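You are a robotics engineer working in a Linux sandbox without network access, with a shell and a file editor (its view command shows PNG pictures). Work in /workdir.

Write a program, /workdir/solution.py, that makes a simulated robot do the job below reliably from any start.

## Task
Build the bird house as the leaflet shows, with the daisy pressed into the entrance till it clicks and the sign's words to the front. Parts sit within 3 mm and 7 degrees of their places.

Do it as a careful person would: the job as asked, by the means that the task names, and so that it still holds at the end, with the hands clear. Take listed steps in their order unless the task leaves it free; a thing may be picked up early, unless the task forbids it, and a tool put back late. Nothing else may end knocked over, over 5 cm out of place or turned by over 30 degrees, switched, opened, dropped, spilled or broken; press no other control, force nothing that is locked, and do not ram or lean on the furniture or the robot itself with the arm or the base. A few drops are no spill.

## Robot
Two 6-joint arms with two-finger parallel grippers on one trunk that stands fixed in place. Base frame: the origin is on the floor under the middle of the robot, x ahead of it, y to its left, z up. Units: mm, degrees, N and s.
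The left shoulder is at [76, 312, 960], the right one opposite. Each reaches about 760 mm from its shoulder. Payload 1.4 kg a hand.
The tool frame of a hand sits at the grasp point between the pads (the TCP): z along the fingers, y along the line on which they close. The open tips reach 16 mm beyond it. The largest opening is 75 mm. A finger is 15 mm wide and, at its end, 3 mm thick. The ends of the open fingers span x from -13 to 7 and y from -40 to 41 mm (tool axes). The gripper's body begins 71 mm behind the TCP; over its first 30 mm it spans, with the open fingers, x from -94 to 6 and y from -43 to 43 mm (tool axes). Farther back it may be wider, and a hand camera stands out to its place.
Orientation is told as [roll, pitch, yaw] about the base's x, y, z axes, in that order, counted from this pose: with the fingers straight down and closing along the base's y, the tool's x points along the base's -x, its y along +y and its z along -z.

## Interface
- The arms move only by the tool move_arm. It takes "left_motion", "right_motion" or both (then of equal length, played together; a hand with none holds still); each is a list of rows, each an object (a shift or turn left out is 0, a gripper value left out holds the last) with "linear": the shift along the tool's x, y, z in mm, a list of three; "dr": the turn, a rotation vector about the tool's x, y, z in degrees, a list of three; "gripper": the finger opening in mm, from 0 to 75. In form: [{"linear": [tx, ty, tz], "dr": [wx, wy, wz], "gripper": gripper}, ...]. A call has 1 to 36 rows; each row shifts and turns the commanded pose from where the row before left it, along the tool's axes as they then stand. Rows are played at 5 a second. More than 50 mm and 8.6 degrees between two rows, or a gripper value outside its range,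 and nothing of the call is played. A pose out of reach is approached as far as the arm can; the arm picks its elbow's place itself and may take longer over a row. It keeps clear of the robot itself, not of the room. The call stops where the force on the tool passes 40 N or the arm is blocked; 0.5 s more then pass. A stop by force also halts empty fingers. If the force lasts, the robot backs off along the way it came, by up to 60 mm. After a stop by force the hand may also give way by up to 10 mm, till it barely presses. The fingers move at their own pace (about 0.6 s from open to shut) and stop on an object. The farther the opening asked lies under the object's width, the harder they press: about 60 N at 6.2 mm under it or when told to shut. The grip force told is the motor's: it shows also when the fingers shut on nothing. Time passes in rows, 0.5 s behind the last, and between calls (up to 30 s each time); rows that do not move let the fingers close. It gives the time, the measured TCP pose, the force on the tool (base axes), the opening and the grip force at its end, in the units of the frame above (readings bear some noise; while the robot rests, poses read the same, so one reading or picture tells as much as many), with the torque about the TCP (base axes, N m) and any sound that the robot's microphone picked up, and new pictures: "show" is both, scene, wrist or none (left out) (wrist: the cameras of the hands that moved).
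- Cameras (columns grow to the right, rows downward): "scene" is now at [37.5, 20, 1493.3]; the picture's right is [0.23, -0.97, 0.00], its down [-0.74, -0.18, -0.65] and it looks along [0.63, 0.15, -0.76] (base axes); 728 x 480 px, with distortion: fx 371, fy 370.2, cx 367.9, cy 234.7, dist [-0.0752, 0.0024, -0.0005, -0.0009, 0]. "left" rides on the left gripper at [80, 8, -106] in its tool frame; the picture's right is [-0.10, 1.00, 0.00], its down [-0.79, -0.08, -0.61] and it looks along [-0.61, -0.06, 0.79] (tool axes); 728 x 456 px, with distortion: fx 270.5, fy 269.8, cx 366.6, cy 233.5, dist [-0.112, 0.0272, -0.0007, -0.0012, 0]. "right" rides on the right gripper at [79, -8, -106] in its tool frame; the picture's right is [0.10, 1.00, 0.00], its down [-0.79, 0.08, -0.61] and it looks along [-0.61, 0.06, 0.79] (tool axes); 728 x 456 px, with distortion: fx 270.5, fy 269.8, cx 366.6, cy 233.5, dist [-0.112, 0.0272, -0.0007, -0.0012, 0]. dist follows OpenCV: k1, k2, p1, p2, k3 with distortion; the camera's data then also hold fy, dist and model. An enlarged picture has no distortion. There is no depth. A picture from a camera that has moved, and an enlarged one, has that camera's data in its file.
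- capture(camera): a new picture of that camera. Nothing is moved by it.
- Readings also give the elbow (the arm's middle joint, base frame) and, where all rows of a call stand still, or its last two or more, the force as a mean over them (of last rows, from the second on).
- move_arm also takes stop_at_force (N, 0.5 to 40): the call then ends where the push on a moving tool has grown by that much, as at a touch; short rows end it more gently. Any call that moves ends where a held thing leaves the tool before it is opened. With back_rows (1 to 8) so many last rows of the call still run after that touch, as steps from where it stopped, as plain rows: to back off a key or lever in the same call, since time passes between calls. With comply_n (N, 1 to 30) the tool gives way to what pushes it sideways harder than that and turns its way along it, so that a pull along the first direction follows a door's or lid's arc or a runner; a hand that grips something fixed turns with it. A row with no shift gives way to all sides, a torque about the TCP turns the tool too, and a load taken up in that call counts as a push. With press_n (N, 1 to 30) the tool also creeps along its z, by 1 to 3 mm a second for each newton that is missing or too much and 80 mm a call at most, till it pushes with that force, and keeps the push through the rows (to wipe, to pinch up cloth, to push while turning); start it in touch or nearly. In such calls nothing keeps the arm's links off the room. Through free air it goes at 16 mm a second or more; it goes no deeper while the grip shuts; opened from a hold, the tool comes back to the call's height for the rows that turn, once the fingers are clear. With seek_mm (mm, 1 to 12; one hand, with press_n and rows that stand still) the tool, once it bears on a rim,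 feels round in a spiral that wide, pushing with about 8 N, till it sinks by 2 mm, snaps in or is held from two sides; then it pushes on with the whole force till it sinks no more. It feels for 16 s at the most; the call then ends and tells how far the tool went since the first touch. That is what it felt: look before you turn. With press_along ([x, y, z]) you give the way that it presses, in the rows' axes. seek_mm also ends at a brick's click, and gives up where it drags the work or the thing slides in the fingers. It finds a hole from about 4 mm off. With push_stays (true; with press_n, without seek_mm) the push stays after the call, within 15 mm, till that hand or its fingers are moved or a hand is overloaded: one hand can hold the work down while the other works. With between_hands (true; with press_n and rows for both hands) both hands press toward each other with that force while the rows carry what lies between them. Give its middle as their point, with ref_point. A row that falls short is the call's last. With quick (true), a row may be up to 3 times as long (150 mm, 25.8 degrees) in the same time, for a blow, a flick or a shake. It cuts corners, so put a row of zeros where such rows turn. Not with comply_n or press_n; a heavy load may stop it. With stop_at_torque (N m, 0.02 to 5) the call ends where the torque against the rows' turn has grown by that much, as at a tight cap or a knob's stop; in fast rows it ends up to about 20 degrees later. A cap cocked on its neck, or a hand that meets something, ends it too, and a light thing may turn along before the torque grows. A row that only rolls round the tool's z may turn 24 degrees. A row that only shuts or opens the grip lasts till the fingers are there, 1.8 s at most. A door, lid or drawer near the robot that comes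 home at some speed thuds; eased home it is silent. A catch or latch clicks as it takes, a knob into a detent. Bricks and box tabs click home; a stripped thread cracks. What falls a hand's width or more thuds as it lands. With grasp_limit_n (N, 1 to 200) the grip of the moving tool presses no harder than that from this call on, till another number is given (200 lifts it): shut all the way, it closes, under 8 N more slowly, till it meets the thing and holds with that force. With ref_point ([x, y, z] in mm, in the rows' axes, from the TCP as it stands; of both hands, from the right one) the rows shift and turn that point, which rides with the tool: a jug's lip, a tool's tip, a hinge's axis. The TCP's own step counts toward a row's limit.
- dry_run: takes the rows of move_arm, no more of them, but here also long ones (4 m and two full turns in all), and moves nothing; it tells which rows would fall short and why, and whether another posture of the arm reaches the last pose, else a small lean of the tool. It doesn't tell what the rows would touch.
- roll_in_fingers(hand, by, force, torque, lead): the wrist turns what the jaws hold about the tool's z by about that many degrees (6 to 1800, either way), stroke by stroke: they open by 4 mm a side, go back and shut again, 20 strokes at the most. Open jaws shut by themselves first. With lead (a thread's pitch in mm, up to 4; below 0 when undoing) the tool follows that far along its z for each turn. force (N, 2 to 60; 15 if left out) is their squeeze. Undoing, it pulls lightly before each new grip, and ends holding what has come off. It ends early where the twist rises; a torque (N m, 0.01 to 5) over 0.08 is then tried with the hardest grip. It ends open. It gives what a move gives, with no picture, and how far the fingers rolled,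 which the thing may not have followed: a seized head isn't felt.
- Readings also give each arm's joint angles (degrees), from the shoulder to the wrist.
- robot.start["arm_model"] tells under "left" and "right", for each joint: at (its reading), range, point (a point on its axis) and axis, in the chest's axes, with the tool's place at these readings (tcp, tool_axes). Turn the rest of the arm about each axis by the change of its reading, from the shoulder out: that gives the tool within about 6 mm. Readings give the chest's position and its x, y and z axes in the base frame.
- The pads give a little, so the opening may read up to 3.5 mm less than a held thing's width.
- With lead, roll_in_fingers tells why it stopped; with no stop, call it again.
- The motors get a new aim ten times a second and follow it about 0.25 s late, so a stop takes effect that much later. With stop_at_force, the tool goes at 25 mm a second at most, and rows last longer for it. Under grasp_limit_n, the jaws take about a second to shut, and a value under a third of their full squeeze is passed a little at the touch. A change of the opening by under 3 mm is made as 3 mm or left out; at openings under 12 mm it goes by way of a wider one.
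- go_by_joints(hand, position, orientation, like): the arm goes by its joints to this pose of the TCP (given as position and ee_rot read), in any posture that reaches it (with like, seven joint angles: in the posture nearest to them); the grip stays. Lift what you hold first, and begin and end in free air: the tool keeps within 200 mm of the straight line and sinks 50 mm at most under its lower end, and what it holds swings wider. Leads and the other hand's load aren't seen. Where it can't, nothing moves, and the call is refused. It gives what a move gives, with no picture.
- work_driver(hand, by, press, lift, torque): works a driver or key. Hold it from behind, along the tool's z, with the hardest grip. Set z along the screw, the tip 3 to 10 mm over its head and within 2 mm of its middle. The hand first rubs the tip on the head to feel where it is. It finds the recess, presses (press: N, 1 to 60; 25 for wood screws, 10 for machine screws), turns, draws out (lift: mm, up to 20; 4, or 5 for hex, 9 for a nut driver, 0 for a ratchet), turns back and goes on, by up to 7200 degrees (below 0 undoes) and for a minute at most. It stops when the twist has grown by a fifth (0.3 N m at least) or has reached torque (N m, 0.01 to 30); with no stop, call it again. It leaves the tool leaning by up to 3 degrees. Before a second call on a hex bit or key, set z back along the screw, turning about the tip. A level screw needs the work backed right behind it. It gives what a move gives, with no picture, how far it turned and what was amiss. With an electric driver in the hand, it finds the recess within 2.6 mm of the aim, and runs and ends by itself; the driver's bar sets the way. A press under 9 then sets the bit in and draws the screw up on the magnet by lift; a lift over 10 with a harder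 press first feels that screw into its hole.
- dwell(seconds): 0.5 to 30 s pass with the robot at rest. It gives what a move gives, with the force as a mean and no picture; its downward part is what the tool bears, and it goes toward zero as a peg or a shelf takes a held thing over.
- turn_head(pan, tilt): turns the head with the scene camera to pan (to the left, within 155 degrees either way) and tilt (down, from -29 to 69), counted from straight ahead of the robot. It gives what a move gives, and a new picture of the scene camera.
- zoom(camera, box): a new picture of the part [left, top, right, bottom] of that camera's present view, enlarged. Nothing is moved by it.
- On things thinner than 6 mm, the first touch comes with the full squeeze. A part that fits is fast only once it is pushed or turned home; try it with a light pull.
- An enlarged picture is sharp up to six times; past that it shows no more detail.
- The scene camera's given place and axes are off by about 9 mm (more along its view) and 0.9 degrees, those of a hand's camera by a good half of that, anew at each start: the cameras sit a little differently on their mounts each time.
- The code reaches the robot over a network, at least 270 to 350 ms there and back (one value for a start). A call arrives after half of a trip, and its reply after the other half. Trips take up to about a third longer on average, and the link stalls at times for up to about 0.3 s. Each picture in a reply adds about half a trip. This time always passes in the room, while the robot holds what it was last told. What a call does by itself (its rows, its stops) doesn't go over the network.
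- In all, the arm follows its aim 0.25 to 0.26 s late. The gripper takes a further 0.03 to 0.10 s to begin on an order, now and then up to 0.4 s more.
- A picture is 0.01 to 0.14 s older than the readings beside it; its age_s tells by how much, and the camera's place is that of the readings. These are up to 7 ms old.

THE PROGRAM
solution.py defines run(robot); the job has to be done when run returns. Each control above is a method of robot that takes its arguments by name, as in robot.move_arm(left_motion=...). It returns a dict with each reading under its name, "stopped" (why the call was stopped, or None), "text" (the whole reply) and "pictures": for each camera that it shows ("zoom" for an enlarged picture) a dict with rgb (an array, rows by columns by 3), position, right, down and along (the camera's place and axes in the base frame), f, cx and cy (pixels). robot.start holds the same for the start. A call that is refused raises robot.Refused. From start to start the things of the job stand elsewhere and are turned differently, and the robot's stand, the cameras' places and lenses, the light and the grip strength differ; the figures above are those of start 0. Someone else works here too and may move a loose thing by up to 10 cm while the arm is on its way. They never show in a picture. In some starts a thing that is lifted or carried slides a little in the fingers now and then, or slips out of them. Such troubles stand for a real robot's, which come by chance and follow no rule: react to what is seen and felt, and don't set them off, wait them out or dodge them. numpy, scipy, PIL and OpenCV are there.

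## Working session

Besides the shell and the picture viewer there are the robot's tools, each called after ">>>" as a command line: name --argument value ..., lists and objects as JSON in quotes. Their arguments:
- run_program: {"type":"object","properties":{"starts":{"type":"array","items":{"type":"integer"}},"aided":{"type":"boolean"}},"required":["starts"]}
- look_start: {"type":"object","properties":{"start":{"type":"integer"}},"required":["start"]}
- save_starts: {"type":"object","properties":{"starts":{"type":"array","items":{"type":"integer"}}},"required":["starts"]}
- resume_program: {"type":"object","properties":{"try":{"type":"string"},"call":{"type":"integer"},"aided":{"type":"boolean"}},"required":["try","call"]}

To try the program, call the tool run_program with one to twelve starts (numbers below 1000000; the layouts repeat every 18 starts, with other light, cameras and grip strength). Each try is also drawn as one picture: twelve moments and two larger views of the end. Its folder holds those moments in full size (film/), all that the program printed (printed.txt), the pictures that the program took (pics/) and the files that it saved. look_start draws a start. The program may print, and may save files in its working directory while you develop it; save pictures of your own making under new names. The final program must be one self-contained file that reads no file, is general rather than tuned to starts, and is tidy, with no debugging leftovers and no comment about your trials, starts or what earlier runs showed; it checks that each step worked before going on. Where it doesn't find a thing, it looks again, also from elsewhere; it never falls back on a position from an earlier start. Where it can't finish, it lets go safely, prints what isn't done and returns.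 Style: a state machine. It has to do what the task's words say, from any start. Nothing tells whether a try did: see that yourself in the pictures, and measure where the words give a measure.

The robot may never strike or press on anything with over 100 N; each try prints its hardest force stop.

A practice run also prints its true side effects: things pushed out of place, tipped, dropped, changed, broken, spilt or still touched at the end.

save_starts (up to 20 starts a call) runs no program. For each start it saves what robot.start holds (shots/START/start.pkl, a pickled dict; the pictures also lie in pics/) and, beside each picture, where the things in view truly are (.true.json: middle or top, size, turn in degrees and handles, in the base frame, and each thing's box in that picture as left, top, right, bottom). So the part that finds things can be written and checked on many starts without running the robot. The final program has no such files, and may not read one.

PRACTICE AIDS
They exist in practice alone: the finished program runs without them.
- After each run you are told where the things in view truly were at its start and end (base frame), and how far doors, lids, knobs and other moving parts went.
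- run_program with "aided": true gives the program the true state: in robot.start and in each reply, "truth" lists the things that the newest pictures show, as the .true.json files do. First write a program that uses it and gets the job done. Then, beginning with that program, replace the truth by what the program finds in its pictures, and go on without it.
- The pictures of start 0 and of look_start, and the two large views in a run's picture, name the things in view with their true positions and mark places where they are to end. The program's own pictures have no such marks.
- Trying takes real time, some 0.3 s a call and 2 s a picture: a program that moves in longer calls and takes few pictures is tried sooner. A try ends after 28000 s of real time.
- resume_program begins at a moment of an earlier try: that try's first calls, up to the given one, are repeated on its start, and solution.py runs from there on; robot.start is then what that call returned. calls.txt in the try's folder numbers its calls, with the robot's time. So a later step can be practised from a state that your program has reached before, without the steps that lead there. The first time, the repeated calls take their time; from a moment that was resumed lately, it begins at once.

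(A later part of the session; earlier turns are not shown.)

```bash
cd /workdir; cat src/g_hand.py
```

```text
# ---------------------------------------------------------------- what a hand can do

# Where the attempts to enter a place aim, in shares of the slack.
ASIDES = np.array([(0, 0)] * 6 + [(0, 1), (0, -1), (1, 0), (-1, 0), (0, 0)] * 3)
# The ways of the aim onto a rim, round on it and into the place.
TOUCHING, SINKING = np.outer((1.5, 0.2, -1.2, -2.6), Z), np.outer((-4, -5.5), Z)
RUBBING = np.array([apply(turn(Z * 45 * k), (r, 0, -2.8)) for k, r in enumerate([*np.linspace(1.5, 3.5, 16), 2, 0])])
LONGEST_LEAD = 108  # of the aim over the hand; with more the arm counts as blocked
# Where a hand takes its bearings from: its swing, tilt and height.
PLATE_LOOKS = [(0, 12, 185), (-35, 8, 160), (35, 18, 150), (0, 35, 170), (-15, 15, 200), (20, 25, 190)]
BOARD_LOOKS = [(-70, 10, 190), (70, 10, 190), (-45, 15, 200), (45, 15, 200)]


class Hand(Arm):
    """An arm at work.

    While it holds a part, hold is that part's pose in the tool's frame. While it works close to things, refuge is a
    pose in free air that it can go straight back to, and idle is the lag that it has when it touches nothing.
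    """

    def __init__(self, link, name, scene):
        super().__init__(link, name)
        self.scene, self.other = scene, None
        self.part = self.hold = self.first_hold = self.taken_by = self.held_gap = self.refuge = None
        self.idle, self.setbacks = np.eye(4), 0
        self.parking = self.chain.solve(tool_pose((195, 525 * self.side, 1020), 55 * self.side, 5))[0]

    @property
    def parked(self):
        return self.forward(self.parking)[0][0]

    def present_grasp(self):
        return Grasp(inv(self.hold), self.taken_by.width)

    def balls(self, opening=None):
        balls = hand_balls(max(self.gap, opening or 0))
        return np.concatenate([balls, placed(self.part.kind.balls, self.hold)[0]]) if self.part else balls

    def room(self, *but):
        other = self.other
        near = norm(other.pose[:3, 3] - other.parked[:3, 3]) > 60
        return Room(self.scene.obstacles(*but), arm_balls(other, other.joints, other.balls())[0] if near else None)

    def way_to(self, *goals, opening=None, margin=14.0):
        """Poses through free air to the first of the goals that the hand can reach; or None."""
        room, balls = self.room(), self.balls(opening)
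        return next(filter(None, (route(self, goal, room, balls, margin) for goal in goals)), None)

    def travel(self, *goals, opening=None):
        poses = self.way_to(*goals, opening=opening) or self.way_to(*goals, opening=opening, margin=7.0)
        if poses is None:
            raise Trouble(f"the {self.name} arm finds no clear way")
        self.fly(*poses, opening=opening)

    def fly(self, *poses, **options):
        self.refuge = None
        done = self.go(*poses, **options)
        if norm(self.lag[:3, 3]) > 7 or norm(rotvec(self.lag)) > 2:
            self.aim = self.read
        self.idle = self.lag
        self.check_grip()
        if not done:
            raise Trouble(f"the {self.name} arm was stopped on its way")

    def park(self):
        if norm(self.pose[:3, 3] - self.parked[:3, 3]) > 40:
            if self.scene.bases:
                self.travel(self.parked)
            else:
                self.fly(self.parked)

    def ease(self):
        """Takes all push off the hand."""
        self.play([between(self.aim, self.read @ self.idle, share) for share in (0.25, 0.5, 0.75, 1)])

    def back_off(self):
        """Gets out into free air, with the part that the hand still holds."""
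        if self.refuge is not None:
            self.ease()
            if not self.part and self.held_gap and self.gap < self.held_gap + 3:
                self.grip(min(75, self.gap + 10))
            self.fly(self.refuge, speed=8, lag=self.idle)
        if self.scene.bases and self.way_to(self.parked, margin=7.0) is None:
            self.fly(*self.forward(self.chain.raised(self.joints, 6, 2)[None])[0], speed=10, stop_at_force=15)

    def view(self, points=None, margin=12):
        """A picture of the hand's camera, placed in the base frame and enlarged to hold the points."""
        pose = self.pose
        view = self.picture(None if points is None else apply(inv(pose), points), margin)
        view.pose = pose @ self.mount
        return view

    def in_view(self, *but, plate=None):
        """What may hide things from the hand's camera."""
        held = [(hand.part.kind.shape, hand.pose @ hand.hold) for hand in (self, self.other)
                if hand.part and hand.part not in but]
        return self.cover(self.pose) + self.other.cover(self.other.pose) + held + self.scene.cover(*but, plate=plate)

    def take_bearings(self):
        """Learns the arm's errors from looks at the plate and at the board on its side."""
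        good = 0
        for name, looks, enough in (("plate", PLATE_LOOKS, 3), (self.name, BOARD_LOOKS, 5)):
            for look in looks:
                if good < enough:
                    good += self.take_bearing(name, *look, not good)
            if not good:
                raise Trouble(f"the {self.name} hand's camera does not find the plate")

    def take_bearing(self, name, swing, tilt, height, first):
        base = self.scene.bases[name]
        away = base[:3, 3] - self.shoulder
        yaw = np.degrees(np.arctan2(away[1], away[0])) + swing * self.side
        reach = apply(standing(*away, yaw), (-60 - 2 * tilt, 0, 0)) * (1, 1, 0)
        place = self.shoulder * (1, 1, 0) + unit(reach) * min(norm(reach), 420 + 2 * tilt)
        poses = self.way_to(*[tool_pose(place + Z * (PLATE_TOP + height + up), yaw, tilt) for up in (0, 40, -20)],
                            margin=35 if first else 22)
        if poses is None:
            return False
        self.fly(*poses)
        if first and not self.calibrate():
            return False
        doubt = 1.0 if first else 0.5
        view = self.view(apply(base, BASES[name].points), 45 * doubt)
        seen = locate_widely(view, BASES[name], base, doubt, self.in_view(name))
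        if seen.support > 0.6:
            self.learn(base @ inv(seen.pose) @ self.pose, 1 if name == "plate" else 2)
        return seen.support > 0.6

    # ------------------------------------------------------------ seeing things from close by

    def sight_base(self, views, name, pose, cover=()):
        """The pose of a board or the plate, from its own edges or else from what is built on it.

        Gives the supposed pose if next to nothing of it is in view, and None if the views tell against it.
        """
        def fit(shape, *own):
            hiding = [*cover, *self.in_view(*own, plate=pose if name == "plate" else None)]
            near = locate(views, shape, pose, spread, span, hiding)
            if near.support > 0.65 or near.shown < 12:
                return near
            guesses = [shift(-2 * Z) @ pose, shift(2 * Z) @ pose, locate_widely(views[0], shape, pose, 0.7, hiding)[0]]
            return better(near, locate(views, shape, guesses, spread, span, hiding), 0.06)

        spread, span = (5, 5, 3, 0.7, 0.7, 2), across(views[0], pose, 12, 1, 4, 1)
        seen = fit(BASES[name], name)
        built = [part for part in self.scene.standing() if part.step is not None]
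        if name == "plate" and built and (seen.support < 0.7 or seen.shown < 25):
            house = fit(self.scene.house(), *built)
            seen = house if house.shown > 12 and (house.support > 0.5 or seen.shown < 12) else seen
        return pose if seen.shown < 12 else seen.pose if seen.support > 0.5 else None

    def take_note(self, name, base):
        """Learns from a base that has been sighted about where it is known to be. Gives its pose thereafter."""
        known, before = self.scene.bases[name], self.pose
        miss = np.abs(offset(known, base)) / ((10, 10, 10, 3, 3, 3) if name == "plate" else (30, 30, 15, 3, 3, 3))
        if base is not known and miss.max() < 1:
            self.learn(known @ inv(base) @ before, 1.5 if name == "plate" else 3)
            base = self.pose @ inv(before) @ base
        return base

    def find(self, part, pose):
        """The pose of a standing or lying part, or None; what it rests on or beside helps to tell its height."""
        shape, scene = part.kind.shape, self.scene
        name = scene.nearest_base(apply(pose, shape.middle))
        base = self.sight_base([self.view()], name, scene.bases[name])
        anchored = base is not None and base is not scene.bases[name]
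        if anchored:
            base = self.take_note(name, base)
            pose = base @ inv(scene.bases[name]) @ pose
        view = self.view(apply(pose, shape.points), 30)
        cover = self.in_view(part, plate=base if name == "plate" else None)
        seen = better(*[locate([view], shape, pose, (reach / 3, reach / 3, 1.2 if anchored else 3, 1, 1, 3),
                               across(view, pose, reach, 0.7, 6, 2), cover)
                        for reach in ((2, 12) if anchored else (10, 20))])
        if seen.support < 0.65:
            guesses = [shift(0, 0, side * (BOARD_TOP - TABLE_TOP)) @ pose for side in (-1, 1)]
            seen = better(seen, locate([view], shape, guesses, (4, 4, 2, 1, 1, 3), across(view, pose, 16, 0.7, 6, 2),
                                       cover))
        return seen.pose if seen.support > SURE else None

    def sight_held(self, views):
        """Finds where the part sits in the fingers: near where it was taken, unless it has clearly slid down."""
        kind, hand, cover = self.part.kind, self.pose, self.in_view(self.part)
        before, lean, depth = self.first_hold, 4 if kind.rolls else 0.8, 0.7 if self.taken_by.width < 8 else 2.5
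        sight = apply(before, kind.mouth).mean(0) - self.mount[:3, 3]
        axes = hand @ turn(Y * np.degrees(np.arctan2(sight[0], sight[2])))
        seen = better(*[locate(order, kind.shape, hand @ before, (1 + reach / 3, 0.7, depth, lean, lean, lean),
                               ((reach, 0.3), (1, 0.25), None, None, None, None), cover, axes)
                        for order, reach in ((views, 1.5), (views[::-1], 6))], 0.04)
        if seen.support < 0.75:
            down = -unit(hand[2, :3] * (1, 0, 1))
            guesses = [hand @ shift(0, 0, 8) @ turn(Y * tilt) @ shift(down * slide - 8 * Z) @ before @ turn(Z * roll)
                       for slide in range(0, 36, 7) for tilt in (-24, -12, 0, 12, 24)
                       for roll in ((-16, -8, 0, 8, 16) if kind is A_DAISY else (0,))]
            slid = locate(views, kind.shape, guesses, (4, 0.7, 2 * depth, lean, 4, lean),
                          ((5, 0.5), None, None, None, (6, 1.5), None), cover, axes)
            if better(seen, slid) is slid and slid.support * slid.shown > seen.support * seen.shown:
                seen, self.first_hold = slid, inv(hand) @ slid.pose
        if seen.support < SURE:
            raise Trouble(f"the {kind.name} is not to be seen in the fingers")
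        self.hold = inv(hand) @ seen.pose
        change = offset(inv(before), inv(self.first_hold))
        if norm(change[:3]) > 7 or norm(change[3:]) > (18 if kind.rolls else 7):
            raise Trouble(f"the {kind.name} has slid in the fingers")

    def sight_place(self, plan, base):
        """Looks at the held part and at its place. Gives the base's pose and the part's goal, as seen from here."""
        kind, scene, place = self.part.kind, self.scene, plan.goal
        mouths = np.r_[apply(self.pose @ self.hold, kind.mouth),
                       apply(base @ place.slot @ shift(0, 0, place.sink), kind.mouth)]
        views = [self.view(), self.view((mouths[:, None] + 22 * np.r_[np.eye(3), -np.eye(3)]).reshape(-1, 3))]
        self.sight_held(views)
        base = self.sight_base(views, place.base, base)
        if base is None:
            raise Trouble("the plate or board is not where it was")
        strays = []
        for guide in map(scene.built, place.guides):
            pose = base @ guide.seat
            seen = locate(views, guide.kind.shape, pose, guide.kind.wobble, None, self.in_view(guide, plate=base), pose)
            if seen.support > 0.5:
                guide.seat = inv(base) @ seen.pose
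            slot = STEPS[guide.step].slot
            strays.append(nearest_twin(guide.kind, guide.seat, slot) @ inv(slot))
        goal = place.slot
        if len(strays) == 1:
            goal = strays[0] @ goal
        elif strays:
            ends = apply(goal @ shift(0, 0, place.sink), kind.mouth)
            a, b = (apply(stray, end) for stray, end in zip(strays, ends))
            swing = np.degrees(np.cross(unit(ends[1] - ends[0]), unit(b - a))[2])
            goal = shift((a + b) / 2 - ends.mean(0)) @ about(ends.mean(0), turn(Z * swing)) @ goal
        return base, nearest_twin(kind, base @ goal, plan.place.part)

    def sight_seat(self, part, plan):
        """Looks how a part that has been let go sits. Gives its pose on its base; or None."""
        place, kind = plan.goal, part.kind
        known = self.scene.bases[place.base]
        views = [self.view(), self.view(apply(plan.place.part, kind.shape.points))]
        base = self.sight_base(views, place.base, known, [(kind.shape, plan.place.part)])
        base = known if base is None else base
        pose = base @ inv(known) @ plan.place.part
        seen = locate(views, kind.shape, pose, np.array(kind.wobble) * 2,
                      ((2, 0.5), (2, 0.5), (12, 1), None, None, (9, 3) if kind.rolls else None),
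                      self.in_view(part, plate=base if place.base == "plate" else None), pose)
        return inv(base) @ seen.pose if seen.support > SURE else None

    def step_back(self):
        """Moves to where the hand's camera has another view of what is before it."""
        self.travel(*[shift(back) @ self.pose for back in backs(self.pose, 35)[::-1]])

    def look_around(self):
        """Looks for the missing parts from above."""
        for reach, heading in ((300, 0), (420, -30), (460, -55), (440, 0)):
            heading *= self.side
            place = apply(standing(*self.shoulder[:2], 0, heading), (reach, 0, 1030))
            if self.scene.missing() and (poses := self.way_to(tool_pose(place, heading, 15))):
                self.fly(*poses)
                chart = Chart(self.view())
                for part in self.scene.missing():
                    self.scene.hunt(part, chart, None, lambda shape, pose, _: self.view(apply(pose, shape.points), 30))

    # ------------------------------------------------------------ taking and letting go

    def grasp(self, part, grasp, way):
        """Shuts the fingers on a part."""
        self.travel(shift(way.back) @ way.part @ grasp.hand, opening=opening_for(grasp, PICK_PLAY))
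        pose = self.find(part, way.part)
        if pose is None:
            self.step_back()
            pose = self.find(part, way.part)
            if pose is None:
                if part.step is None:
                    part.lose(part.pose)
                raise Trouble(f"the {part.kind.name} is not where it was")
            self.travel(shift(way.back) @ pose @ grasp.hand)
        hand = pose @ grasp.hand
        self.refuge = shift(way.back) @ hand
        self.go(*[shift(way.back * share) @ hand for share in (0.8, 0.55)], speed=12)
        tight = self.gap < grasp.width + 9
        if tight:
            self.settle(shift(way.back * 0.55) @ hand, 0.8)
        self.go(shift(way.back * 0.3) @ hand, hand, speed=8, lag=between(np.eye(4), self.lag, 1.0 if tight else 0.7))
        if self.settle(hand) > 4 and not grasp.low:
            raise Trouble(f"the fingers are stopped short of the {part.kind.name}")
        self.idle = self.lag
        if grasp.low:
            self.go(shift(0, 0, -4) @ hand, speed=3, lag=self.idle)
        self.grip(0)
        self.hold = self.first_hold = nudge(offset(self.pose, hand) * (1, 0, 1, 0, 1, 0)) @ inv(grasp.hand)
        self.taken_by, self.held_gap, self.setbacks = grasp, self.gap, 0
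        if abs(self.gap - grasp.width + 1.6) > 3.2 or self.gap < 1.5:
            raise Trouble(f"the fingers missed the {part.kind.name}")

    def take(self, part, plan):
        self.grasp(part, plan.grasp, plan.pick)
        self.part, part.held, hand = part, True, self.pose
        self.fly(shift(part.out / 2) @ hand, shift(part.out) @ hand, speed=9, lag=self.lag)

    def check_grip(self):
        if self.part and self.gap < max(1.0, self.held_gap - 8):
            part, self.part = self.part, None
            part.lose(self.pose)
            raise Trouble(f"the {part.kind.name} has slipped from the fingers")

    def put_down(self):
        """Lowers the held part onto the nearest bare piece of board or table and lets it go there."""
        kind, hand, room = self.part.kind, self.pose, self.room()
        lowest = apply(hand @ self.hold, kind.solid.points)[:, 2].min()
        spots = sorted(grid((300, 30), (300, 30), None), key=norm)
        goals = [shift(spot + Z * (self.scene.ground(hand[:3, 3] + spot) + 9 - lowest)) @ hand for spot in spots]
        self.travel(*itertools.compress(goals, room.gap(placed(self.balls(75), goals)) > 8))
        self.go(shift(0, 0, -12) @ self.pose, speed=5, lag=self.idle)
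        self.let_go(self.present_grasp(), Way(0, self.pose @ self.hold, Z * 60))

    def let_go(self, grasp, way, play=PLACE_PLAY):
        """Opens the fingers and draws them away from the part, as far as the arm reaches."""
        self.grip(opening_for(grasp, play))
        if self.part:
            self.part.lose(way.part)
            self.part = None
        poses = [shift(way.back * share) @ self.pose for share in (0.3, 0.6, 1)]
        self.fly(*poses[:1 + (self.solve(poses[1:])[1] > 0).sum()], speed=10, lag=self.idle)

    def set_right(self, part, grasp, way, motion):
        """Moves a part that is built in by a little."""
        self.grasp(part, grasp, way)
        goal = shift(Z) @ motion @ self.pose
        self.go(goal, speed=3, lag=self.idle)
        self.settle(goal, 0.6)
        self.idle = self.lag
        self.let_go(grasp, way)
        part.seat = inv(self.scene.bases["plate"]) @ motion @ self.scene.pose_of(part)

    # ------------------------------------------------------------ putting parts in

    def carry(self, plan):
        """Brings the held part before its place. Gives the base's pose as the hand's camera shows it."""
        place, out = plan.goal, plan.goal.out
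        rim = apply(plan.place.part @ shift(0, 0, place.sink - 12), self.part.kind.mouth)
        stands = [shift(out + unit(out) * more) @ plan.place.part @ inv(self.hold) for more in (27, 12, 0)]
        self.travel(*[stand for stand in stands[:2] if self.sees(stand, rim).any()], stands[2])
        base = self.take_note(place.base, self.sight_place(plan, self.scene.bases[place.base])[0])
        self.refuge = self.pose
        return base

    def height(self, goal):
        """How far the held part is from its goal, along the way in."""
        return (inv(goal) @ self.pose @ self.hold)[2, 3]

    def lead(self, goal, shifts):
        """Takes the aim, row by row, to where the held part is so shifted from a goal. Gives its height then."""
        self.play([read @ self.idle for read in self.reads_for([goal @ shift(s) @ inv(self.hold) for s in shifts])])
        self.check_grip()
        return self.height(goal)

    def hover(self, goal, height):
        """Brings the held part to a height over its goal, always from above, so that the arm lags alike.

        Tells whether it hangs free there.
        """
        now, hand = self.height(goal), self.pose
        rise = [shift(goal[:3, 2] * (height + 12 - now)) @ hand] if now < height + 8 else []
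        self.go(*rise, goal @ shift(0, 0, height + 10) @ inv(self.hold), speed=9, lag=self.idle)
        now = self.lead(goal, np.outer(np.add(height, (6, 3, 1, 0)), Z))
        self.refuge = shift(goal[:3, 2] * 18) @ self.pose
        if now > height + 1.8 and self.lead(goal, np.outer(np.add(height, (-1.7, -3.4)), Z)) > now - 1.0:
            return False
        self.idle = self.lag
        return True

    def felt(self, goal, sink, touches):
        """Moves a goal to the height at which the held part has touched its rim.

        It moves by turns along the way in and along the line of sight, about which a picture tells least.
        """
        if not touches:
            return goal
        heights = sorted((inv(goal) @ touch @ self.hold)[2, 3] for touch in touches[-3:])
        excess = heights[len(heights) // 2] - sink
        way = axis = goal[:3, 2]
        if len(touches) % 2 == 0 and abs(excess) < 4.5:
            sight = unit(apply(self.pose @ self.hold, self.part.kind.mouth).mean(0) - (self.pose @ self.mount)[:3, 3])
            way = axis + 20 * (sight @ axis) * sight
        return shift(way * excess / (way @ axis)) @ goal

    def enter(self, plan, base):
        """Tries till the held part has entered its place. Gives its goal."""
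        kind, sink, touches = self.part.kind, plan.goal.sink, []
        seen = nearest_twin(kind, base @ plan.goal.slot, plan.place.part)
        for attempt, aside in enumerate(ASIDES):
            if not self.hover(self.felt(seen, sink, touches), sink + (10 if attempt == 0 else 3.5)):
                touches.append(self.pose)
                continue
            base, seen = self.sight_place(plan, base)
            goal = self.felt(seen, sink, touches)
            miss = np.abs(apply(inv(goal) @ self.pose @ self.hold, kind.mouth) - kind.mouth)[:, :2]
            if (miss > kind.slack + 1.3).any() or not 0.5 < self.height(goal) - sink < 7:
                continue
            aim = goal @ shift(*aside * kind.slack, sink)
            if self.lead(aim, TOUCHING) < -0.6 and self.lead(aim, SINKING) < -3.1:
                return goal
            touches.append(self.pose)
            entered = min(-3.1, self.height(aim) - 1.5)
            if kind not in PANELS and self.lead(aim, np.r_[RUBBING, SINKING]) < entered:
                return goal
        raise Trouble(f"the {kind.name} does not go in")

    def push_home(self, goal, sink):
        """Lowers a part that has entered its place, presses it down if it needs that and takes the push off it."""
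        kind, short = self.part.kind, self.present_grasp().shortfall(sink)
        goal, axis, entered, force = goal @ shift(0, 0, short), goal[:3, 2], self.pose, 0
        start = self.height(goal)
        while force <= kind.push and (height := self.height(goal)) > (1.5 if short > 3 else -8):
            stride = np.clip(height + (short <= 3), 3, 6 if height > start - 4 else 12)
            self.go(*[shift(axis * (height - start - stride * share)) @ entered for share in (0.5, 1)], speed=6,
                    lag=self.idle @ self.strain(-axis * force))
            self.check_grip()
            if height - self.height(goal) < min(stride / 2, 2):
                if self.height(goal) < 5 and force >= kind.push - 4:
                    break
                force += 4
        height = self.height(goal)
        self.go(shift(axis * 2) @ self.pose, speed=6, lag=self.idle)
        if not -7 < height < 0.45 * sink:
            raise Trouble(f"the {kind.name} sticks on its way in")
        if kind in CROWN:
            self.settle(shift(axis * (height - start + 1)) @ entered)
            self.idle = self.lag

    def press_home(self, goal):
        """Presses the held part till it clicks, while the other hand holds the work down and against the push."""
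        axis, helper = goal[:3, 2], self.other
        home, rest = self.reads_for([goal @ shift(0, 0, 1) @ inv(self.hold)])[0] @ self.idle, helper.aim

        def press(force, weight=14):
            lead = helper.strain(axis * 0.7 * force - Z * weight)
            aims = {self: home @ self.strain(-axis * force),
                    helper: between(rest, rest @ lead, min(1, LONGEST_LEAD / norm(lead[:3, 3])))}
            before = {hand: hand.read for hand in aims}
            reply = self.link.call("move_arm", **{
                f"{hand.name}_motion": hand.motion([between(hand.aim, aim, k / 4) for k in (1, 2, 3, 4, 4, 4)])
                for hand, aim in aims.items()})
            for hand in aims:
                hand.aim = (before if reply["stopped"] else aims)[hand]
            return reply

        clicked = False
        for force in range(0, 37, 3):
            reply = press(force)
            clicked = re.search(r"heard:.*(snap|click)", reply["text"])
            if clicked or reply["stopped"] or self.height(goal) < -12:
                break
        for share in (0.7, 0.35, 0):
            if not reply["stopped"]:
                reply = press(force * share, 14 if share else 8)
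        helper.ease()
        if not clicked:
            raise Trouble(f"the {self.part.kind.name} does not click")

    def lay_down(self, plan, base):
        """Lowers the held part onto a flat top."""
        for height in (12, -1.5):
            goal = nearest_twin(self.part.kind, base @ plan.goal.slot, plan.place.part)
            self.go(shift(0, 0, height) @ goal @ inv(self.hold), speed=6, lag=self.idle)
            if height > 0:
                self.idle = self.lag
                base, _ = self.sight_place(plan, base)
        self.ease()

    # ------------------------------------------------------------ moving the plate

    def stroke(self, handle, path):
        """How the hand gets the plate farthest along a path by a built-in part: cost, grasp, way and plate poses."""
        scene, plate = self.scene, path[0]
        usable, best = usable_grasps(self, handle.kind)[:8], None
        fixed = self.room("plate", *[part for part in scene.parts if part.step is not None])
        for twin in handle.kind.twins:
            found = ways(self, handle.kind, usable, scene.pose_of(handle), Z * 5, self.room(handle), PICK_PLAY, [twin])
            for grasp, way in found.items():
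                hands = np.array(path) @ inv(plate) @ way.part @ grasp.hand
                joints, slack = self.solve(np.r_[hands, shift(backs(hands[0])[1]) @ hands])
                fine = (slack > 7) & (fixed.gap(arm_balls(self, joints, hand_balls(40))) > 8)
                length = np.argmin(np.r_[fine.reshape(2, -1).all(0), False])
                cost = grasp.cost + way.cost - length
                if length > 1 and (best is None or cost < best[0]):
                    best = cost, grasp, way, path[:length]
        return best

    def shove(self, handle, grasp, way, path):
        """Takes the plate along a path by a built-in part."""
        self.grasp(handle, grasp, way)
        grip, self.refuge = inv(path[0]) @ self.pose, None
        self.go(*[shift(0, 0, -2) @ plate @ grip for plate in path[1:]], speed=10, lag=self.idle, stop_at_force=20)
        for last in (False, False, False, True):
            guess = self.pose @ inv(grip)
            view = self.view()
            seen = locate([view], PLATE, guess, (6, 6, 2, 1, 1, 6), across(view, guess, 14, 1, 14, 1.5),
                          self.in_view("plate", plate=guess))
            if seen.support < SURE:
                self.ease()
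                break
            plate = self.scene.bases["plate"] = standing(*seen.pose[:2, 3], PLATE_TOP, yaw_of(seen.pose))
            further = path[-1] @ inv(plate) @ self.pose
            there = (np.abs(offset(plate, path[-1])) < (4, 4, 9, 9, 9, 2.5)).all()
            if last or there or self.solve([further])[1][0] < 2:
                upright = seen.pose @ inv(path[0]) @ way.part @ grasp.hand
                self.go(upright, speed=6, lag=self.idle)
                self.settle(upright, 1.5)
                self.idle = self.lag
                break
            self.go(further, speed=6, lag=self.lag)
        self.let_go(grasp, way._replace(back=backs(self.pose)[1]))
```

```bash
cd /workdir; cat src/h_job.py; cat src/c_parts.py
```

```text
# ---------------------------------------------------------------- the job

PATIENCE = 24  # surveys and setbacks in a row that bring the house no further
GRACE = 6  # so many more serve to put a held part away


class Job:
    """The state machine: each state is a method that gives the next one."""

    def __init__(self, robot):
        self.link = Link(robot)
        self.scene = Scene(self.link)
        self.hands = [Hand(self.link, name, self.scene) for name in ("left", "right")]
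        for hand, other in zip(self.hands, self.hands[::-1]):
            hand.other = other
        self.unready = list(self.hands)
        self.part = self.plan = self.steadying = self.righting = self.base = None
        self.fruitless, self.fewest_open, self.leeway = 0, len(STEPS), 1.0

    def run(self, state):
        while state:
            try:
                state = state()
            except Trouble as trouble:
                print(f"Setback: {trouble}.")
                self.fruitless += 1
                state = self.recover if self.fruitless < PATIENCE + GRACE else self.give_up

    @property
    def holder(self):
        return next((hand for hand in self.hands if hand.part), None)

    def survey(self):
        self.fruitless, self.plan = self.fruitless + 1, None
        if self.fruitless > PATIENCE + (GRACE if self.holder else 0):
            return self.give_up
        for hand in self.hands:
            hand.park()
        self.scene.survey()
        return self.take_bearings if self.unready else self.choose

    def take_bearings(self):
        self.unready[0].take_bearings()
        self.unready.pop(0).park()
        self.scene.origin = np.mean([hand.errors[12:15] for hand in self.hands], 0)
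        return self.take_bearings if self.unready else self.survey

    def choose(self):
        """Picks the next step of the leaflet, the part for it and the way to get it there."""
        scene, steps = self.scene, self.scene.open_steps()
        if len(steps) < self.fewest_open:
            self.fruitless, self.fewest_open = 0, len(steps)
        self.righting = None if self.holder or self.fruitless > PATIENCE / 2 else self.plan_righting()
        if self.righting:
            return self.set_right
        if not steps:
            return self.finish
        kind, held = STEPS[steps[0]].kind, self.holder and [self.holder.part]
        if held and (held[0].kind is not kind or self.holder.setbacks > 2 or self.fruitless > PATIENCE):
            return self.stow
        can_shove = scene.astray() > 1 and not held and len(steps) < len(STEPS)
        if can_shove and steps[0] <= 4 and scene.astray() > self.leeway:
            return self.turn_plate
        goal = scene.slot(steps[0])
        if len(steps) == len(STEPS):
            goal = min(map(scene.slot, (2, 3)), key=lambda place: norm(place.pose[:3, 3] - self.hands[0].shoulder))
        parts = held or sorted((part for part in scene.standing() if part.kind is kind and part.step is None),
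                               key=lambda part: norm(part.pose[:3, 3] - scene.bases["plate"][:3, 3]))
        if not parts:
            return self.search
        for planner in (self.plan_direct, self.plan_by_socket, self.plan_by_rest):
            for self.part in parts:
                self.plan = planner(self.part, goal)
                if self.plan:
                    return self.steady if held else self.pick
            if can_shove:
                return self.turn_plate
        if held:
            return self.stow
        raise Trouble(f"the {kind.name} cannot be brought to its place")

    def search(self):
        """Looks with the hands' cameras for parts that the head's camera does not show."""
        for hand in self.hands:
            hand.look_around()
            hand.park()
        return self.survey

    def stow(self):
        """Gets rid of a held part that cannot go to its place now."""
        hand = self.holder
        self.part, room = hand.part, hand.room()
        stops = self.scene.rests(self.part) + (self.scene.holders(self.part.kind) if hand.setbacks < 5 else [])
        self.plan = min((direct_plan([hand], self.part, stop, room) for stop in stops), key=cost_of, default=None)
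        if self.plan and hand.setbacks < 7:
            return self.carry
        hand.put_down()
        return self.survey

    def plan_direct(self, part, goal):
        hands = sorted(self.hands, key=lambda hand: norm(hand.shoulder - part.pose[:3, 3]))
        if part.kind is not A_DAISY:
            return direct_plan(hands, part, goal, hands[0].room(part))
        gable = self.scene.built(goal.guides[0])
        for hand in hands:
            helper = hand.other
            found = ways(helper, gable.kind, STEADYING, self.scene.pose_of(gable), Z, helper.room(gable), PICK_PLAY)
            for grasp in sorted(found, key=lambda grasp: grasp.cost + found[grasp].cost)[:3]:
                balls = arm_balls(helper, helper.solve([found[grasp].part @ grasp.hand])[0], hand_balls(12))[0]
                if plan := direct_plan([hand], part, goal, Room(self.scene.obstacles(part), balls)):
                    self.steadying = gable, grasp, found[grasp]
                    return plan
        return None

    def plan_by_socket(self, part, goal):
        return detour_plan(self.hands, part, goal, self.scene.sockets(part, goal), self.hands[0].room(part))

    def plan_by_rest(self, part, goal):
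        stops = self.scene.sockets(part, goal) + self.scene.rests(part)
        return detour_plan(self.hands, part, goal, stops, self.hands[0].room(part))

    def plan_righting(self):
        """A hand, and how it can set right a built-in part that is askew; or None."""
        for part, motion in self.scene.askew(min(1.4 + 0.25 * self.fruitless, TOLERANCE)):
            pose = self.scene.pose_of(part)
            options = [(grasp.cost + way.cost, hand, part, grasp, way, motion) for hand in self.hands for grasp, way
                       in ways(hand, part.kind, RIGHTING[part.kind], pose, Z, hand.room(part), PICK_PLAY).items()]
            if options:
                return min(options, key=lambda option: option[0])[1:]
        return None

    def set_right(self):
        hand, *how = self.righting
        hand.set_right(*how)
        return self.survey

    @property
    def two_handed(self):
        return self.part.kind is A_DAISY and self.plan.goal.step is not None

    def turn_plate(self):
        scene = self.scene
        if scene.astray() < 4:
            self.leeway += 0.4
        strokes = [(stroke, hand, handle) for handle in map(scene.built, range(8)) if handle
                   for hand in self.hands if (stroke := hand.stroke(handle, scene.way_home()))]
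        if not strokes:
            raise Trouble("the plate cannot be turned")
        stroke, hand, handle = min(strokes, key=lambda option: option[0][0])
        hand.shove(handle, *stroke[1:])
        return self.survey

    def pick(self):
        self.plan.arm.take(self.part, self.plan)
        return self.steady

    def steady(self):
        """The other hand takes hold of the gable into which the daisy is pressed."""
        if self.two_handed:
            self.plan.arm.other.grasp(*self.steadying)
        return self.carry

    def carry(self):
        self.base = self.plan.arm.carry(self.plan)
        return self.insert

    def insert(self):
        hand = self.plan.arm
        if not self.plan.goal.sink:
            hand.lay_down(self.plan, self.base)
        elif self.two_handed:
            hand.press_home(hand.enter(self.plan, self.base))
            return self.release_both
        else:
            hand.push_home(hand.enter(self.plan, self.base), self.plan.goal.sink)
        return self.release

    def release(self):
        self.plan.arm.let_go(self.plan.grasp, self.plan.place)
        return self.check

    def release_both(self):
        """The click has told that the daisy is fast in the gable."""
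        hand, goal = self.plan.arm, self.plan.goal
        hand.part, self.part.held, self.part.step, self.part.seat = None, False, goal.step, goal.slot
        hand.let_go(self.plan.grasp, self.plan.place)
        hand.other.let_go(*self.steadying[1:], PICK_PLAY)
        return self.survey

    def check(self):
        """Looks, from a second place if need be, whether the part sits as it should."""
        hand, part, goal = self.plan.arm, self.part, self.plan.goal
        seat = hand.sight_seat(part, self.plan)
        if seat is None or not seated(part.kind, goal.slot, seat):
            hand.step_back()
            seat = hand.sight_seat(part, self.plan)
        if seat is None:
            raise Trouble(f"the {part.kind.name} is not to be seen in its place")
        self.scene.settle(part, goal, seat)
        if part.step != goal.step:
            raise Trouble(f"the {part.kind.name} does not sit right")
        return self.survey

    def recover(self):
        if self.holder:
            self.holder.setbacks += 1
            self.holder.taken_by.cost += 1.0
        elif self.plan:
            self.plan.grasp.cost += 1.5
        for hand in sorted(self.hands, key=lambda hand: not hand.part):
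            hand.back_off()
        return self.survey

    def finish(self):
        undone = [STEPS[step].kind.name for step in self.scene.open_steps()]
        undone += [f"setting the {part.kind.name} straight" for part, _ in self.scene.askew(TOLERANCE)]
        print(f"Not done: {', '.join(undone)}." if undone else "The bird house is built.")

    def give_up(self):
        for hand in self.hands:
            for action in (hand.back_off, hand.park, *[hand.put_down, hand.park] * bool(hand.part)):
                try:
                    action()
                except Trouble as trouble:
                    print(f"While letting go: {trouble}.")
        return self.finish


def run(robot):
    job = Job(robot)
    job.run(job.survey)


# ---------------------------------------------------------------- the kit
# Each part has x to its right and y to its back, and its origin where it bears on what carries it.

def mirrored(half):
    """A whole outline from its right half, which is listed from the bottom up."""
    return list(half) + [(-x, z) for x, z in half[::-1] if x]


def peg(width, thick, length, taper=0.8):
    return slab(mirrored([(width / 2 - taper, -length), (width / 2, 2.5 - length), (width / 2, 0)]), thick)


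def on_faces(outline, thick):
    return [mark(outline, side * thick / 2, UPRIGHT) for side in (-1, 1)]


POST_HOLES = [(42, 64), (-42, 64), (42, -20), (-42, -20)]
PLATE = Shape([block(200, 160, -16, 0)],
              [mark(rectangle(13, 13, x, y), 0) for x, y in POST_HOLES]
              + [mark(rectangle(41, 5, x, -68), 0) for x in (-60, 60)] + [mark(rectangle(9, 5, -73.5, -46), 0)]
              + [mark(oval(24, 13, x, y, 20), 0) for x, y in ((2, -38), (-2, -54), (2, -70))])

POST_SIDE = np.array([(10, -10, 0), (10, -2.6, 0), (5.7, -2.6, 0), (5.7, 2.6, 0), (10, 2.6, 0)])
POST = Shape([Prism(np.concatenate([apply(turn(Z * 90 * k), POST_SIDE)[:, :2] for k in range(4)]), 0, 100),
              peg(12, 12, 11)], (), 2.5)
WALL = Shape([slab(mirrored([(34, 0), (35.5, 3), (35.5, 97), (34, 100)]), 4)], (), 2.5)
GABLE_OUTLINE = mirrored([(34, 0), (35.5, 3), (35.5, 119), (0, 154)])
GABLE = Shape([slab(GABLE_OUTLINE, 4)], (), 2.5)
ENTRANCE_HEIGHT = 84
ENTRANCE = Shape([slab(GABLE_OUTLINE, 4)],
                 [rim for size in (25, 28, 39) for rim in on_faces(oval(size, size, 0, ENTRANCE_HEIGHT), 4)], 2.5)
PICKET = np.array(mirrored([(5, 0), (5, 33), (0, 40)]))
FENCE = Shape([slab(PICKET + (x, 0), 5) for x in (-24, -8, 8, 24)]
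              + [block(64, 4, low, low + 7) for low in (0, 20)] + [peg(40, 4, 11)], (), 1.5)
SIGN = Shape([peg(8, 4, 11.5), block(15, 11, 0, 4), block(12, 4, 4, 46), slab(oval(48, 32, 0, 60), 6)], (), 1.5)
BIRD = Shape([Prism(oval(4, 4, corners=16), -11.5, -10), Prism(oval(6, 6, corners=16), -10, 0),
              Prism(oval(12, 12, corners=16), 0, 3.6, fillet=0.3), slab(oval(30, 22, 0, 13.9), 14, fillet=2),
              slab(oval(14, 14, 11.4, 26.7), 12, fillet=1.2),
              slab([(17.5, 24.1), (25.5, 26.5), (17.5, 29.3)], 4, fillet=0.3),
              slab([(-12.4, 12.9), (-7.4, 20.1), (-23.2, 31.3), (-28.3, 24.1)], 6, fillet=0.8)],
             on_faces(oval(2.4, 2.4, 12.9, 28.6, 8), 12), 1.2)
PETAL = oval(16, 12.4, 19.3, 0, 16)
DAISY = Shape([Prism(ring(24, 17), -9, 0), Prism(ring(30, 17), 0, 15)]
              + [Prism(PETAL, 0, 3, turn(Z * 45 * k)) for k in range(8)], (), 1.5)
ROOF_SLOPE = [(0, 0), (66, -66), (69.5, -62.5), (3.5, 3.5)]
ROOF = Shape([slab(ROOF_SLOPE, 120), slab([(-x, z) for x, z in ROOF_SLOPE[::-1]], 120), block(14, 122, 2, 26),
              block(12, 78, -17.5, -4)], [mark(rectangle(6.7, 6.7), 26)])

BOARD = Shape([block(280, 300, -6, 0)], (), 6)
TABLE_TOP, BOARD_TOP, PLATE_TOP = 750.0, 756.0, 766.0

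# Colours, as the two contrasts of View.tones less those of the table.
LAWN, BROWN, GREEN, WHITE = (0.47, 0.17), (-0.39, 0.32), (0.2, 0.14), (0.03, -0.09)
PINK, BLUE, YELLOW = (-0.3, 0.0), (0.6, -0.5), (-0.22, 0.8)


@dataclasses.dataclass(eq=False)
class Grasp:
    """The hand's pose in a part's frame, and the part's width between the fingers; low ones touch the table."""
    hand: np.ndarray
    width: float
    tilt: float = 0.0
    cost: float = 0.0
    low: bool = False

    def shortfall(self, sink):
        """How far short of home the part has to be let go, because the fingers would meet its guides."""
        tips = apply(self.hand, [(-6, 0, 16), (6, 0, 16)])[:, 2].min()
        return max(0.0, sink + 3 - tips) if self.width > 66 else 0.0


def grasps(point, closing, width, depth=6.0, cost=0.0, turns=(0, 180), tilts=range(-120, 121, 10)):
    """Ways for the hand to hold a point of a part, at many tilts; closing is the heading of the closing line."""
    return [Grasp(tool_pose(point, closing - 90 + flip, tilt) @ shift(0, 0, -depth), width, tilt, cost)
            for flip in turns for tilt in tilts]


def tip_grasps(point, width, thick, cost, turns=(0, 180), spare=1.7):
    """Ways to hold a lying part across its width with the fingers' corners, which stay so far above its lower face."""
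    found = []
    for flip, side, slant in itertools.product(turns, (-1, 1), range(-50, 51, 10)):
        tilt, down = side * (90 - slant), apply(turn(Z * (flip - 90)), side * X)
        hand = tool_pose(point, flip - 90, tilt) @ shift(side * 3.5 * np.sign(slant), 0, -13.5)
        lowest = ((apply(hand, [(-6, 0, 16), (6, 0, 16)]) - point) @ down).max()
        found.append(Grasp(shift(down * (thick / 2 - spare - lowest)) @ hand, width, tilt, cost, spare < 2))
    return found


def grasps_along(heights, width, thick, turns=(0, 180), spare=1.7):
    return [grasp for z in heights for grasp in tip_grasps((0, 0, z), width, thick, 5 + spare / 7, turns, spare)]


def ranked(holds, tilt, leeway=30):
    """The grasps, with a cost for straying from a tilt, best first."""
    return sorted((dataclasses.replace(g, cost=g.cost + (abs(g.tilt - tilt) / leeway) ** 1.5) for g in holds),
                  key=lambda g: g.cost)


def hull(*solids):
    return Shape(solids, (), 9)


def lying(height, middle, sides=(90, -90)):
    """A part's poses on its faces, about the point of the table under its middle."""
    return [shift(0, 0, height) @ turn(X * side) @ shift(0, 0, -middle) for side in sides]


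class Kind:
    """A kind of part.

    shape, solid: its look and its rough solid. patch: the piece of it that has the colour.
    twins: in how many turns about its z it is the same. rests: its poses on a flat top.
    mouth: its points that first meet its place, sink mm before it is home. slack: how far these may be off in x and y.
    wobble: how far it may sit off its place (mm and degrees). push: the most force with which it is put in.
    holds: its grasps. tilt: the hand's tilt that suits it best. rolls: whether it may roll between the fingers.
    rough: more grasps, by which it can be got out of an awkward spot where it lies.
    """

    def __init__(self, name, shape, solid, colour, twins, rests, mouth, sink, slack, wobble, holds, tilt=25,
                 patch=None, rolls=False, push=8, rough=()):
        self.rolls, self.push, self.rough = rolls, push, list(rough)
        self.name, self.shape, self.solid, self.colour, self.rests = name, shape, solid, colour, rests
        self.mouth, self.sink, self.slack, self.wobble = np.array(mouth, float), sink, np.array(slack), wobble
        self.twins = [turn(Z * 360 * k / twins) for k in range(twins)]
        self.grasps = ranked(holds, tilt)
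        self.balls = np.c_[solid.points, np.zeros(len(solid.points))]
        self.patch = solid if patch is None else hull(*shape.solids[patch])


PEG_WOBBLE, PANEL_WOBBLE = (0.5, 0.5, 0.5, 1, 1, 3), (0.8, 0.6, 0.5, 1, 0.8, 1)
PANEL_MOUTH = [(-34, 0, 0), (34, 0, 0)]
GABLE_SOLID = hull(slab(mirrored([(35.5, 0), (35.5, 119), (0, 154)]), 4))


def gable_grasps(turns):
    return (grasps((0, 0, 112), 0, 71, 9, 0, turns) + grasps((0, 0, 126), 90, 4, 6, 4, turns)
            + grasps((0, 0, 112), 90, 4, 6, 4.2, turns) + tip_grasps((0, 0, 112), 71, 4, 4, turns))


A_POST = Kind("post", POST, hull(block(20, 20, 0, 100), block(12, 12, -11, 0)), WHITE, 4,
              lying(10, 50, (90,)) + [shift(0, 0, 11)], [(0, 0, -11)], 11, (0.5, 0.5), PEG_WOBBLE,
              grasps((0, 0, 80), 90, 20, 3, turns=(0,)) + grasps((0, 0, 80), 90, 20, 11, 2, (0,)),
              rough=[g for spare in (4, 14) for g in grasps_along(range(8, 95, 14), 20, 20, (0,), spare)])
A_WALL = Kind("side wall", WALL, hull(block(71, 4, 0, 100)), GREEN, 2,
              lying(2, 50, (90,)), PANEL_MOUTH, 100, (1.3, 0.45), PANEL_WOBBLE,
              grasps((0, 0, 90), 0, 71, 9, 0, (0,), range(-60, 61, 5)) + grasps((0, 0, 82), 90, 4, 6, 4, (0,))
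              + grasps((0, 0, 89), 90, 4, 6, 4.4, (0,)) + grasps((-12, 0, 87), 90, 4, 6, 4.8)
              + tip_grasps((0, 0, 85), 71, 4, 4, (0,)), push=4, rough=grasps_along(range(10, 95, 14), 71, 4, (0,)))
A_GABLE = Kind("plain gable", GABLE, GABLE_SOLID, GREEN, 2,
               lying(2, 70, (90,)), PANEL_MOUTH, 100, (1.3, 0.45), PANEL_WOBBLE, gable_grasps((0,)), push=4,
               rough=grasps_along(range(10, 110, 14), 71, 4, (0,)))
AN_ENTRANCE = Kind("entrance gable", ENTRANCE, GABLE_SOLID, GREEN, 1,
                   lying(2, 70), PANEL_MOUTH, 100, (1.3, 0.45), PANEL_WOBBLE, gable_grasps((0, 180)), push=4,
                   rough=grasps_along(range(10, 110, 14), 71, 4))
A_DAISY = Kind("daisy", DAISY, hull(Prism(oval(24, 24, corners=8), -9, 0), Prism(oval(55, 55, corners=12), 0, 2),
                                    Prism(oval(30, 30, corners=24), 0, 15)), YELLOW, 8,
               [shift(0, 0, 9), shift(0, 0, 15) @ turn(X * 180)], [(0, 0, -9)], 9, (0.5, 0.5), PEG_WOBBLE,
               [g for closing in (0, 15, 30) for g in grasps((0, 0, 9.7), closing, 30, 12, turns=(0,))], 0,
               slice(1, 2), True)
A_SIGN = Kind("sign", SIGN, hull(block(8, 4, -11.5, 0), block(15, 11, 0, 4), block(12, 4, 4, 46),
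                                 slab(oval(48, 32, 0, 60, 12), 6)), PINK, 1,
              lying(4.3, 35), [(0, 0, -11.5)], 11.5, (0.7, 0.4), PEG_WOBBLE,
              grasps((0, 0, 60), 90, 6, 6, 1) + grasps((-12, 0, 63), 90, 6, 6, 1.2) + grasps((0, 0, 60), 0, 48, 5)
              + tip_grasps((0, 0, 60), 48, 6, 4), patch=slice(3, 4), rough=grasps_along((16, 30), 12, 7))
A_FENCE = Kind("fence", FENCE, hull(block(64, 5, 0, 27), block(58, 5, 27, 40), block(40, 4, -11, 0)), WHITE, 2,
               lying(2.5, 15, (90,)), [(-19, 0, -11), (19, 0, -11)], 11, (0.7, 0.4), (0.5, 0.5, 0.5, 2, 0.5, 1),
               grasps((0, 0, 24), 90, 5, 6, 0.5, (0,)) + grasps((0, 0, 23.5), 0, 64, 7, 0, (0,), range(-60, 61, 5))
               + [g for x in (12, 22) for g in grasps((x, 0, 26), 90, 5, 8, 0.5 + x / 40)]
               + tip_grasps((0, 0, 23.5), 64, 5, 4, (0,)), rough=grasps_along((3.5,), 64, 5, (0,)))
A_ROOF = Kind("roof", ROOF, hull(*ROOF.solids), WHITE, 2,
              [shift(0, 0, 66)], [(0, -39, -17.5), (0, 39, -17.5)], 17.5, (2.0, 0.7), (1, 1, 1, 1.5, 2, 1.5),
              grasps((0, 0, 13), 0, 14, 11, turns=(0,)), push=0)
A_BIRD = Kind("bird", BIRD, hull(block(6, 6, -11, 0), block(12, 12, 0, 4), slab(oval(30, 21, 0, 14, 8), 14),
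                                 block(14, 12, 20, 34, 12), block(53, 6, 22, 30, -1)), BLUE, 1,
              [shift(0, 0, 11.5)] + lying(7, 14), [(0, 0, -11.5)], 11.5, (0.5, 0.5), (0.5, 0.5, 0.5, 2, 2, 4),
              grasps((0, 0, 15), 90, 14, 8) + grasps((-1.2, 0, 25.5), 0, 53, 7, 1.0)
              + tip_grasps((-1.2, 0, 25.5), 53, 14, 2), patch=slice(3, 7), rolls=True, push=0)
PANELS = (A_WALL, A_GABLE, AN_ENTRANCE)
CROWN = (A_ROOF, A_BIRD)  # these sway along the ridge with the loose gables that carry them

# Grasps of parts that are built in: to steady the gable, and to set the roof or a post right.
STEADYING = ranked(grasps((0, 0, 131), 90, 4), 70, 15)
RIGHTING = {A_ROOF: ranked(grasps((0, -38, 15), 0, 14, 11), 25), A_POST: A_POST.grasps}

# The leaflet's steps: each part, its place on the plate, and the earlier steps whose parts guide it there.
Step = collections.namedtuple("Step", "kind slot guides")
STEPS = [Step(A_POST, shift(x, y, 0), ()) for x, y in POST_HOLES] + [
    Step(A_WALL, standing(42, 22, 0, 90), (2, 0)), Step(A_WALL, standing(-42, 22, 0, 90), (3, 1)),
    Step(A_GABLE, shift(0, 64, 0), (1, 0)), Step(AN_ENTRANCE, shift(0, -20, 0), (3, 2)),
    Step(A_DAISY, shift(0, -22, ENTRANCE_HEIGHT) @ UPRIGHT, (7,)), Step(A_SIGN, shift(-73.5, -46, 0), ()),
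    Step(A_FENCE, shift(-60, -68, 0), ()), Step(A_FENCE, shift(60, -68, 0), ()),
    Step(A_ROOF, shift(0, 22, 154), (7, 6)), Step(A_BIRD, shift(0, 22, 180), (12,))]
ROOF_STEP = 12

# The holders on the two boards: the part that each carries, its place, its hole's width and depth, and its height.
HOLDERS = {"left": [(A_POST, (x, -110, 12), (13, 13, 12)) for x in (105, 35, -35, -105)]
           + [(A_WALL, (x, -20, 0), (73, 5, 20)) for x in (65, -65)]
           + [(A_GABLE, (-65, 90, 0), (73, 5, 20)), (AN_ENTRANCE, (65, 90, 0), (73, 5, 20))],
           "right": [(A_SIGN, (95, -30, 12), (9, 5, 12)), (A_BIRD, (100, 85, 12), (6.4, 6.4, 12))]
           + [(A_FENCE, (x, -110, 12), (41, 5, 12)) for x in (-85, 15)]}


def holder(place, size):
    (x, y, _), (w, d, h) = place, size
    return Shape([block(w + 12, d + 12, 0, h, x, y)],
                 [mark(rectangle(w, d, x, y), h), mark(rectangle(w + 12.2, d + 12.2, x, y), 0.1)], 1.5)


def board(holders):
    shapes = [holder(place, size) for _, place, size in holders]
    return Shape(BOARD.solids + [shape.solids[0] for shape in shapes], sum((shape.marks for shape in shapes), []), 5)


BOARDS = {side: board(holders) for side, holders in HOLDERS.items()}
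```

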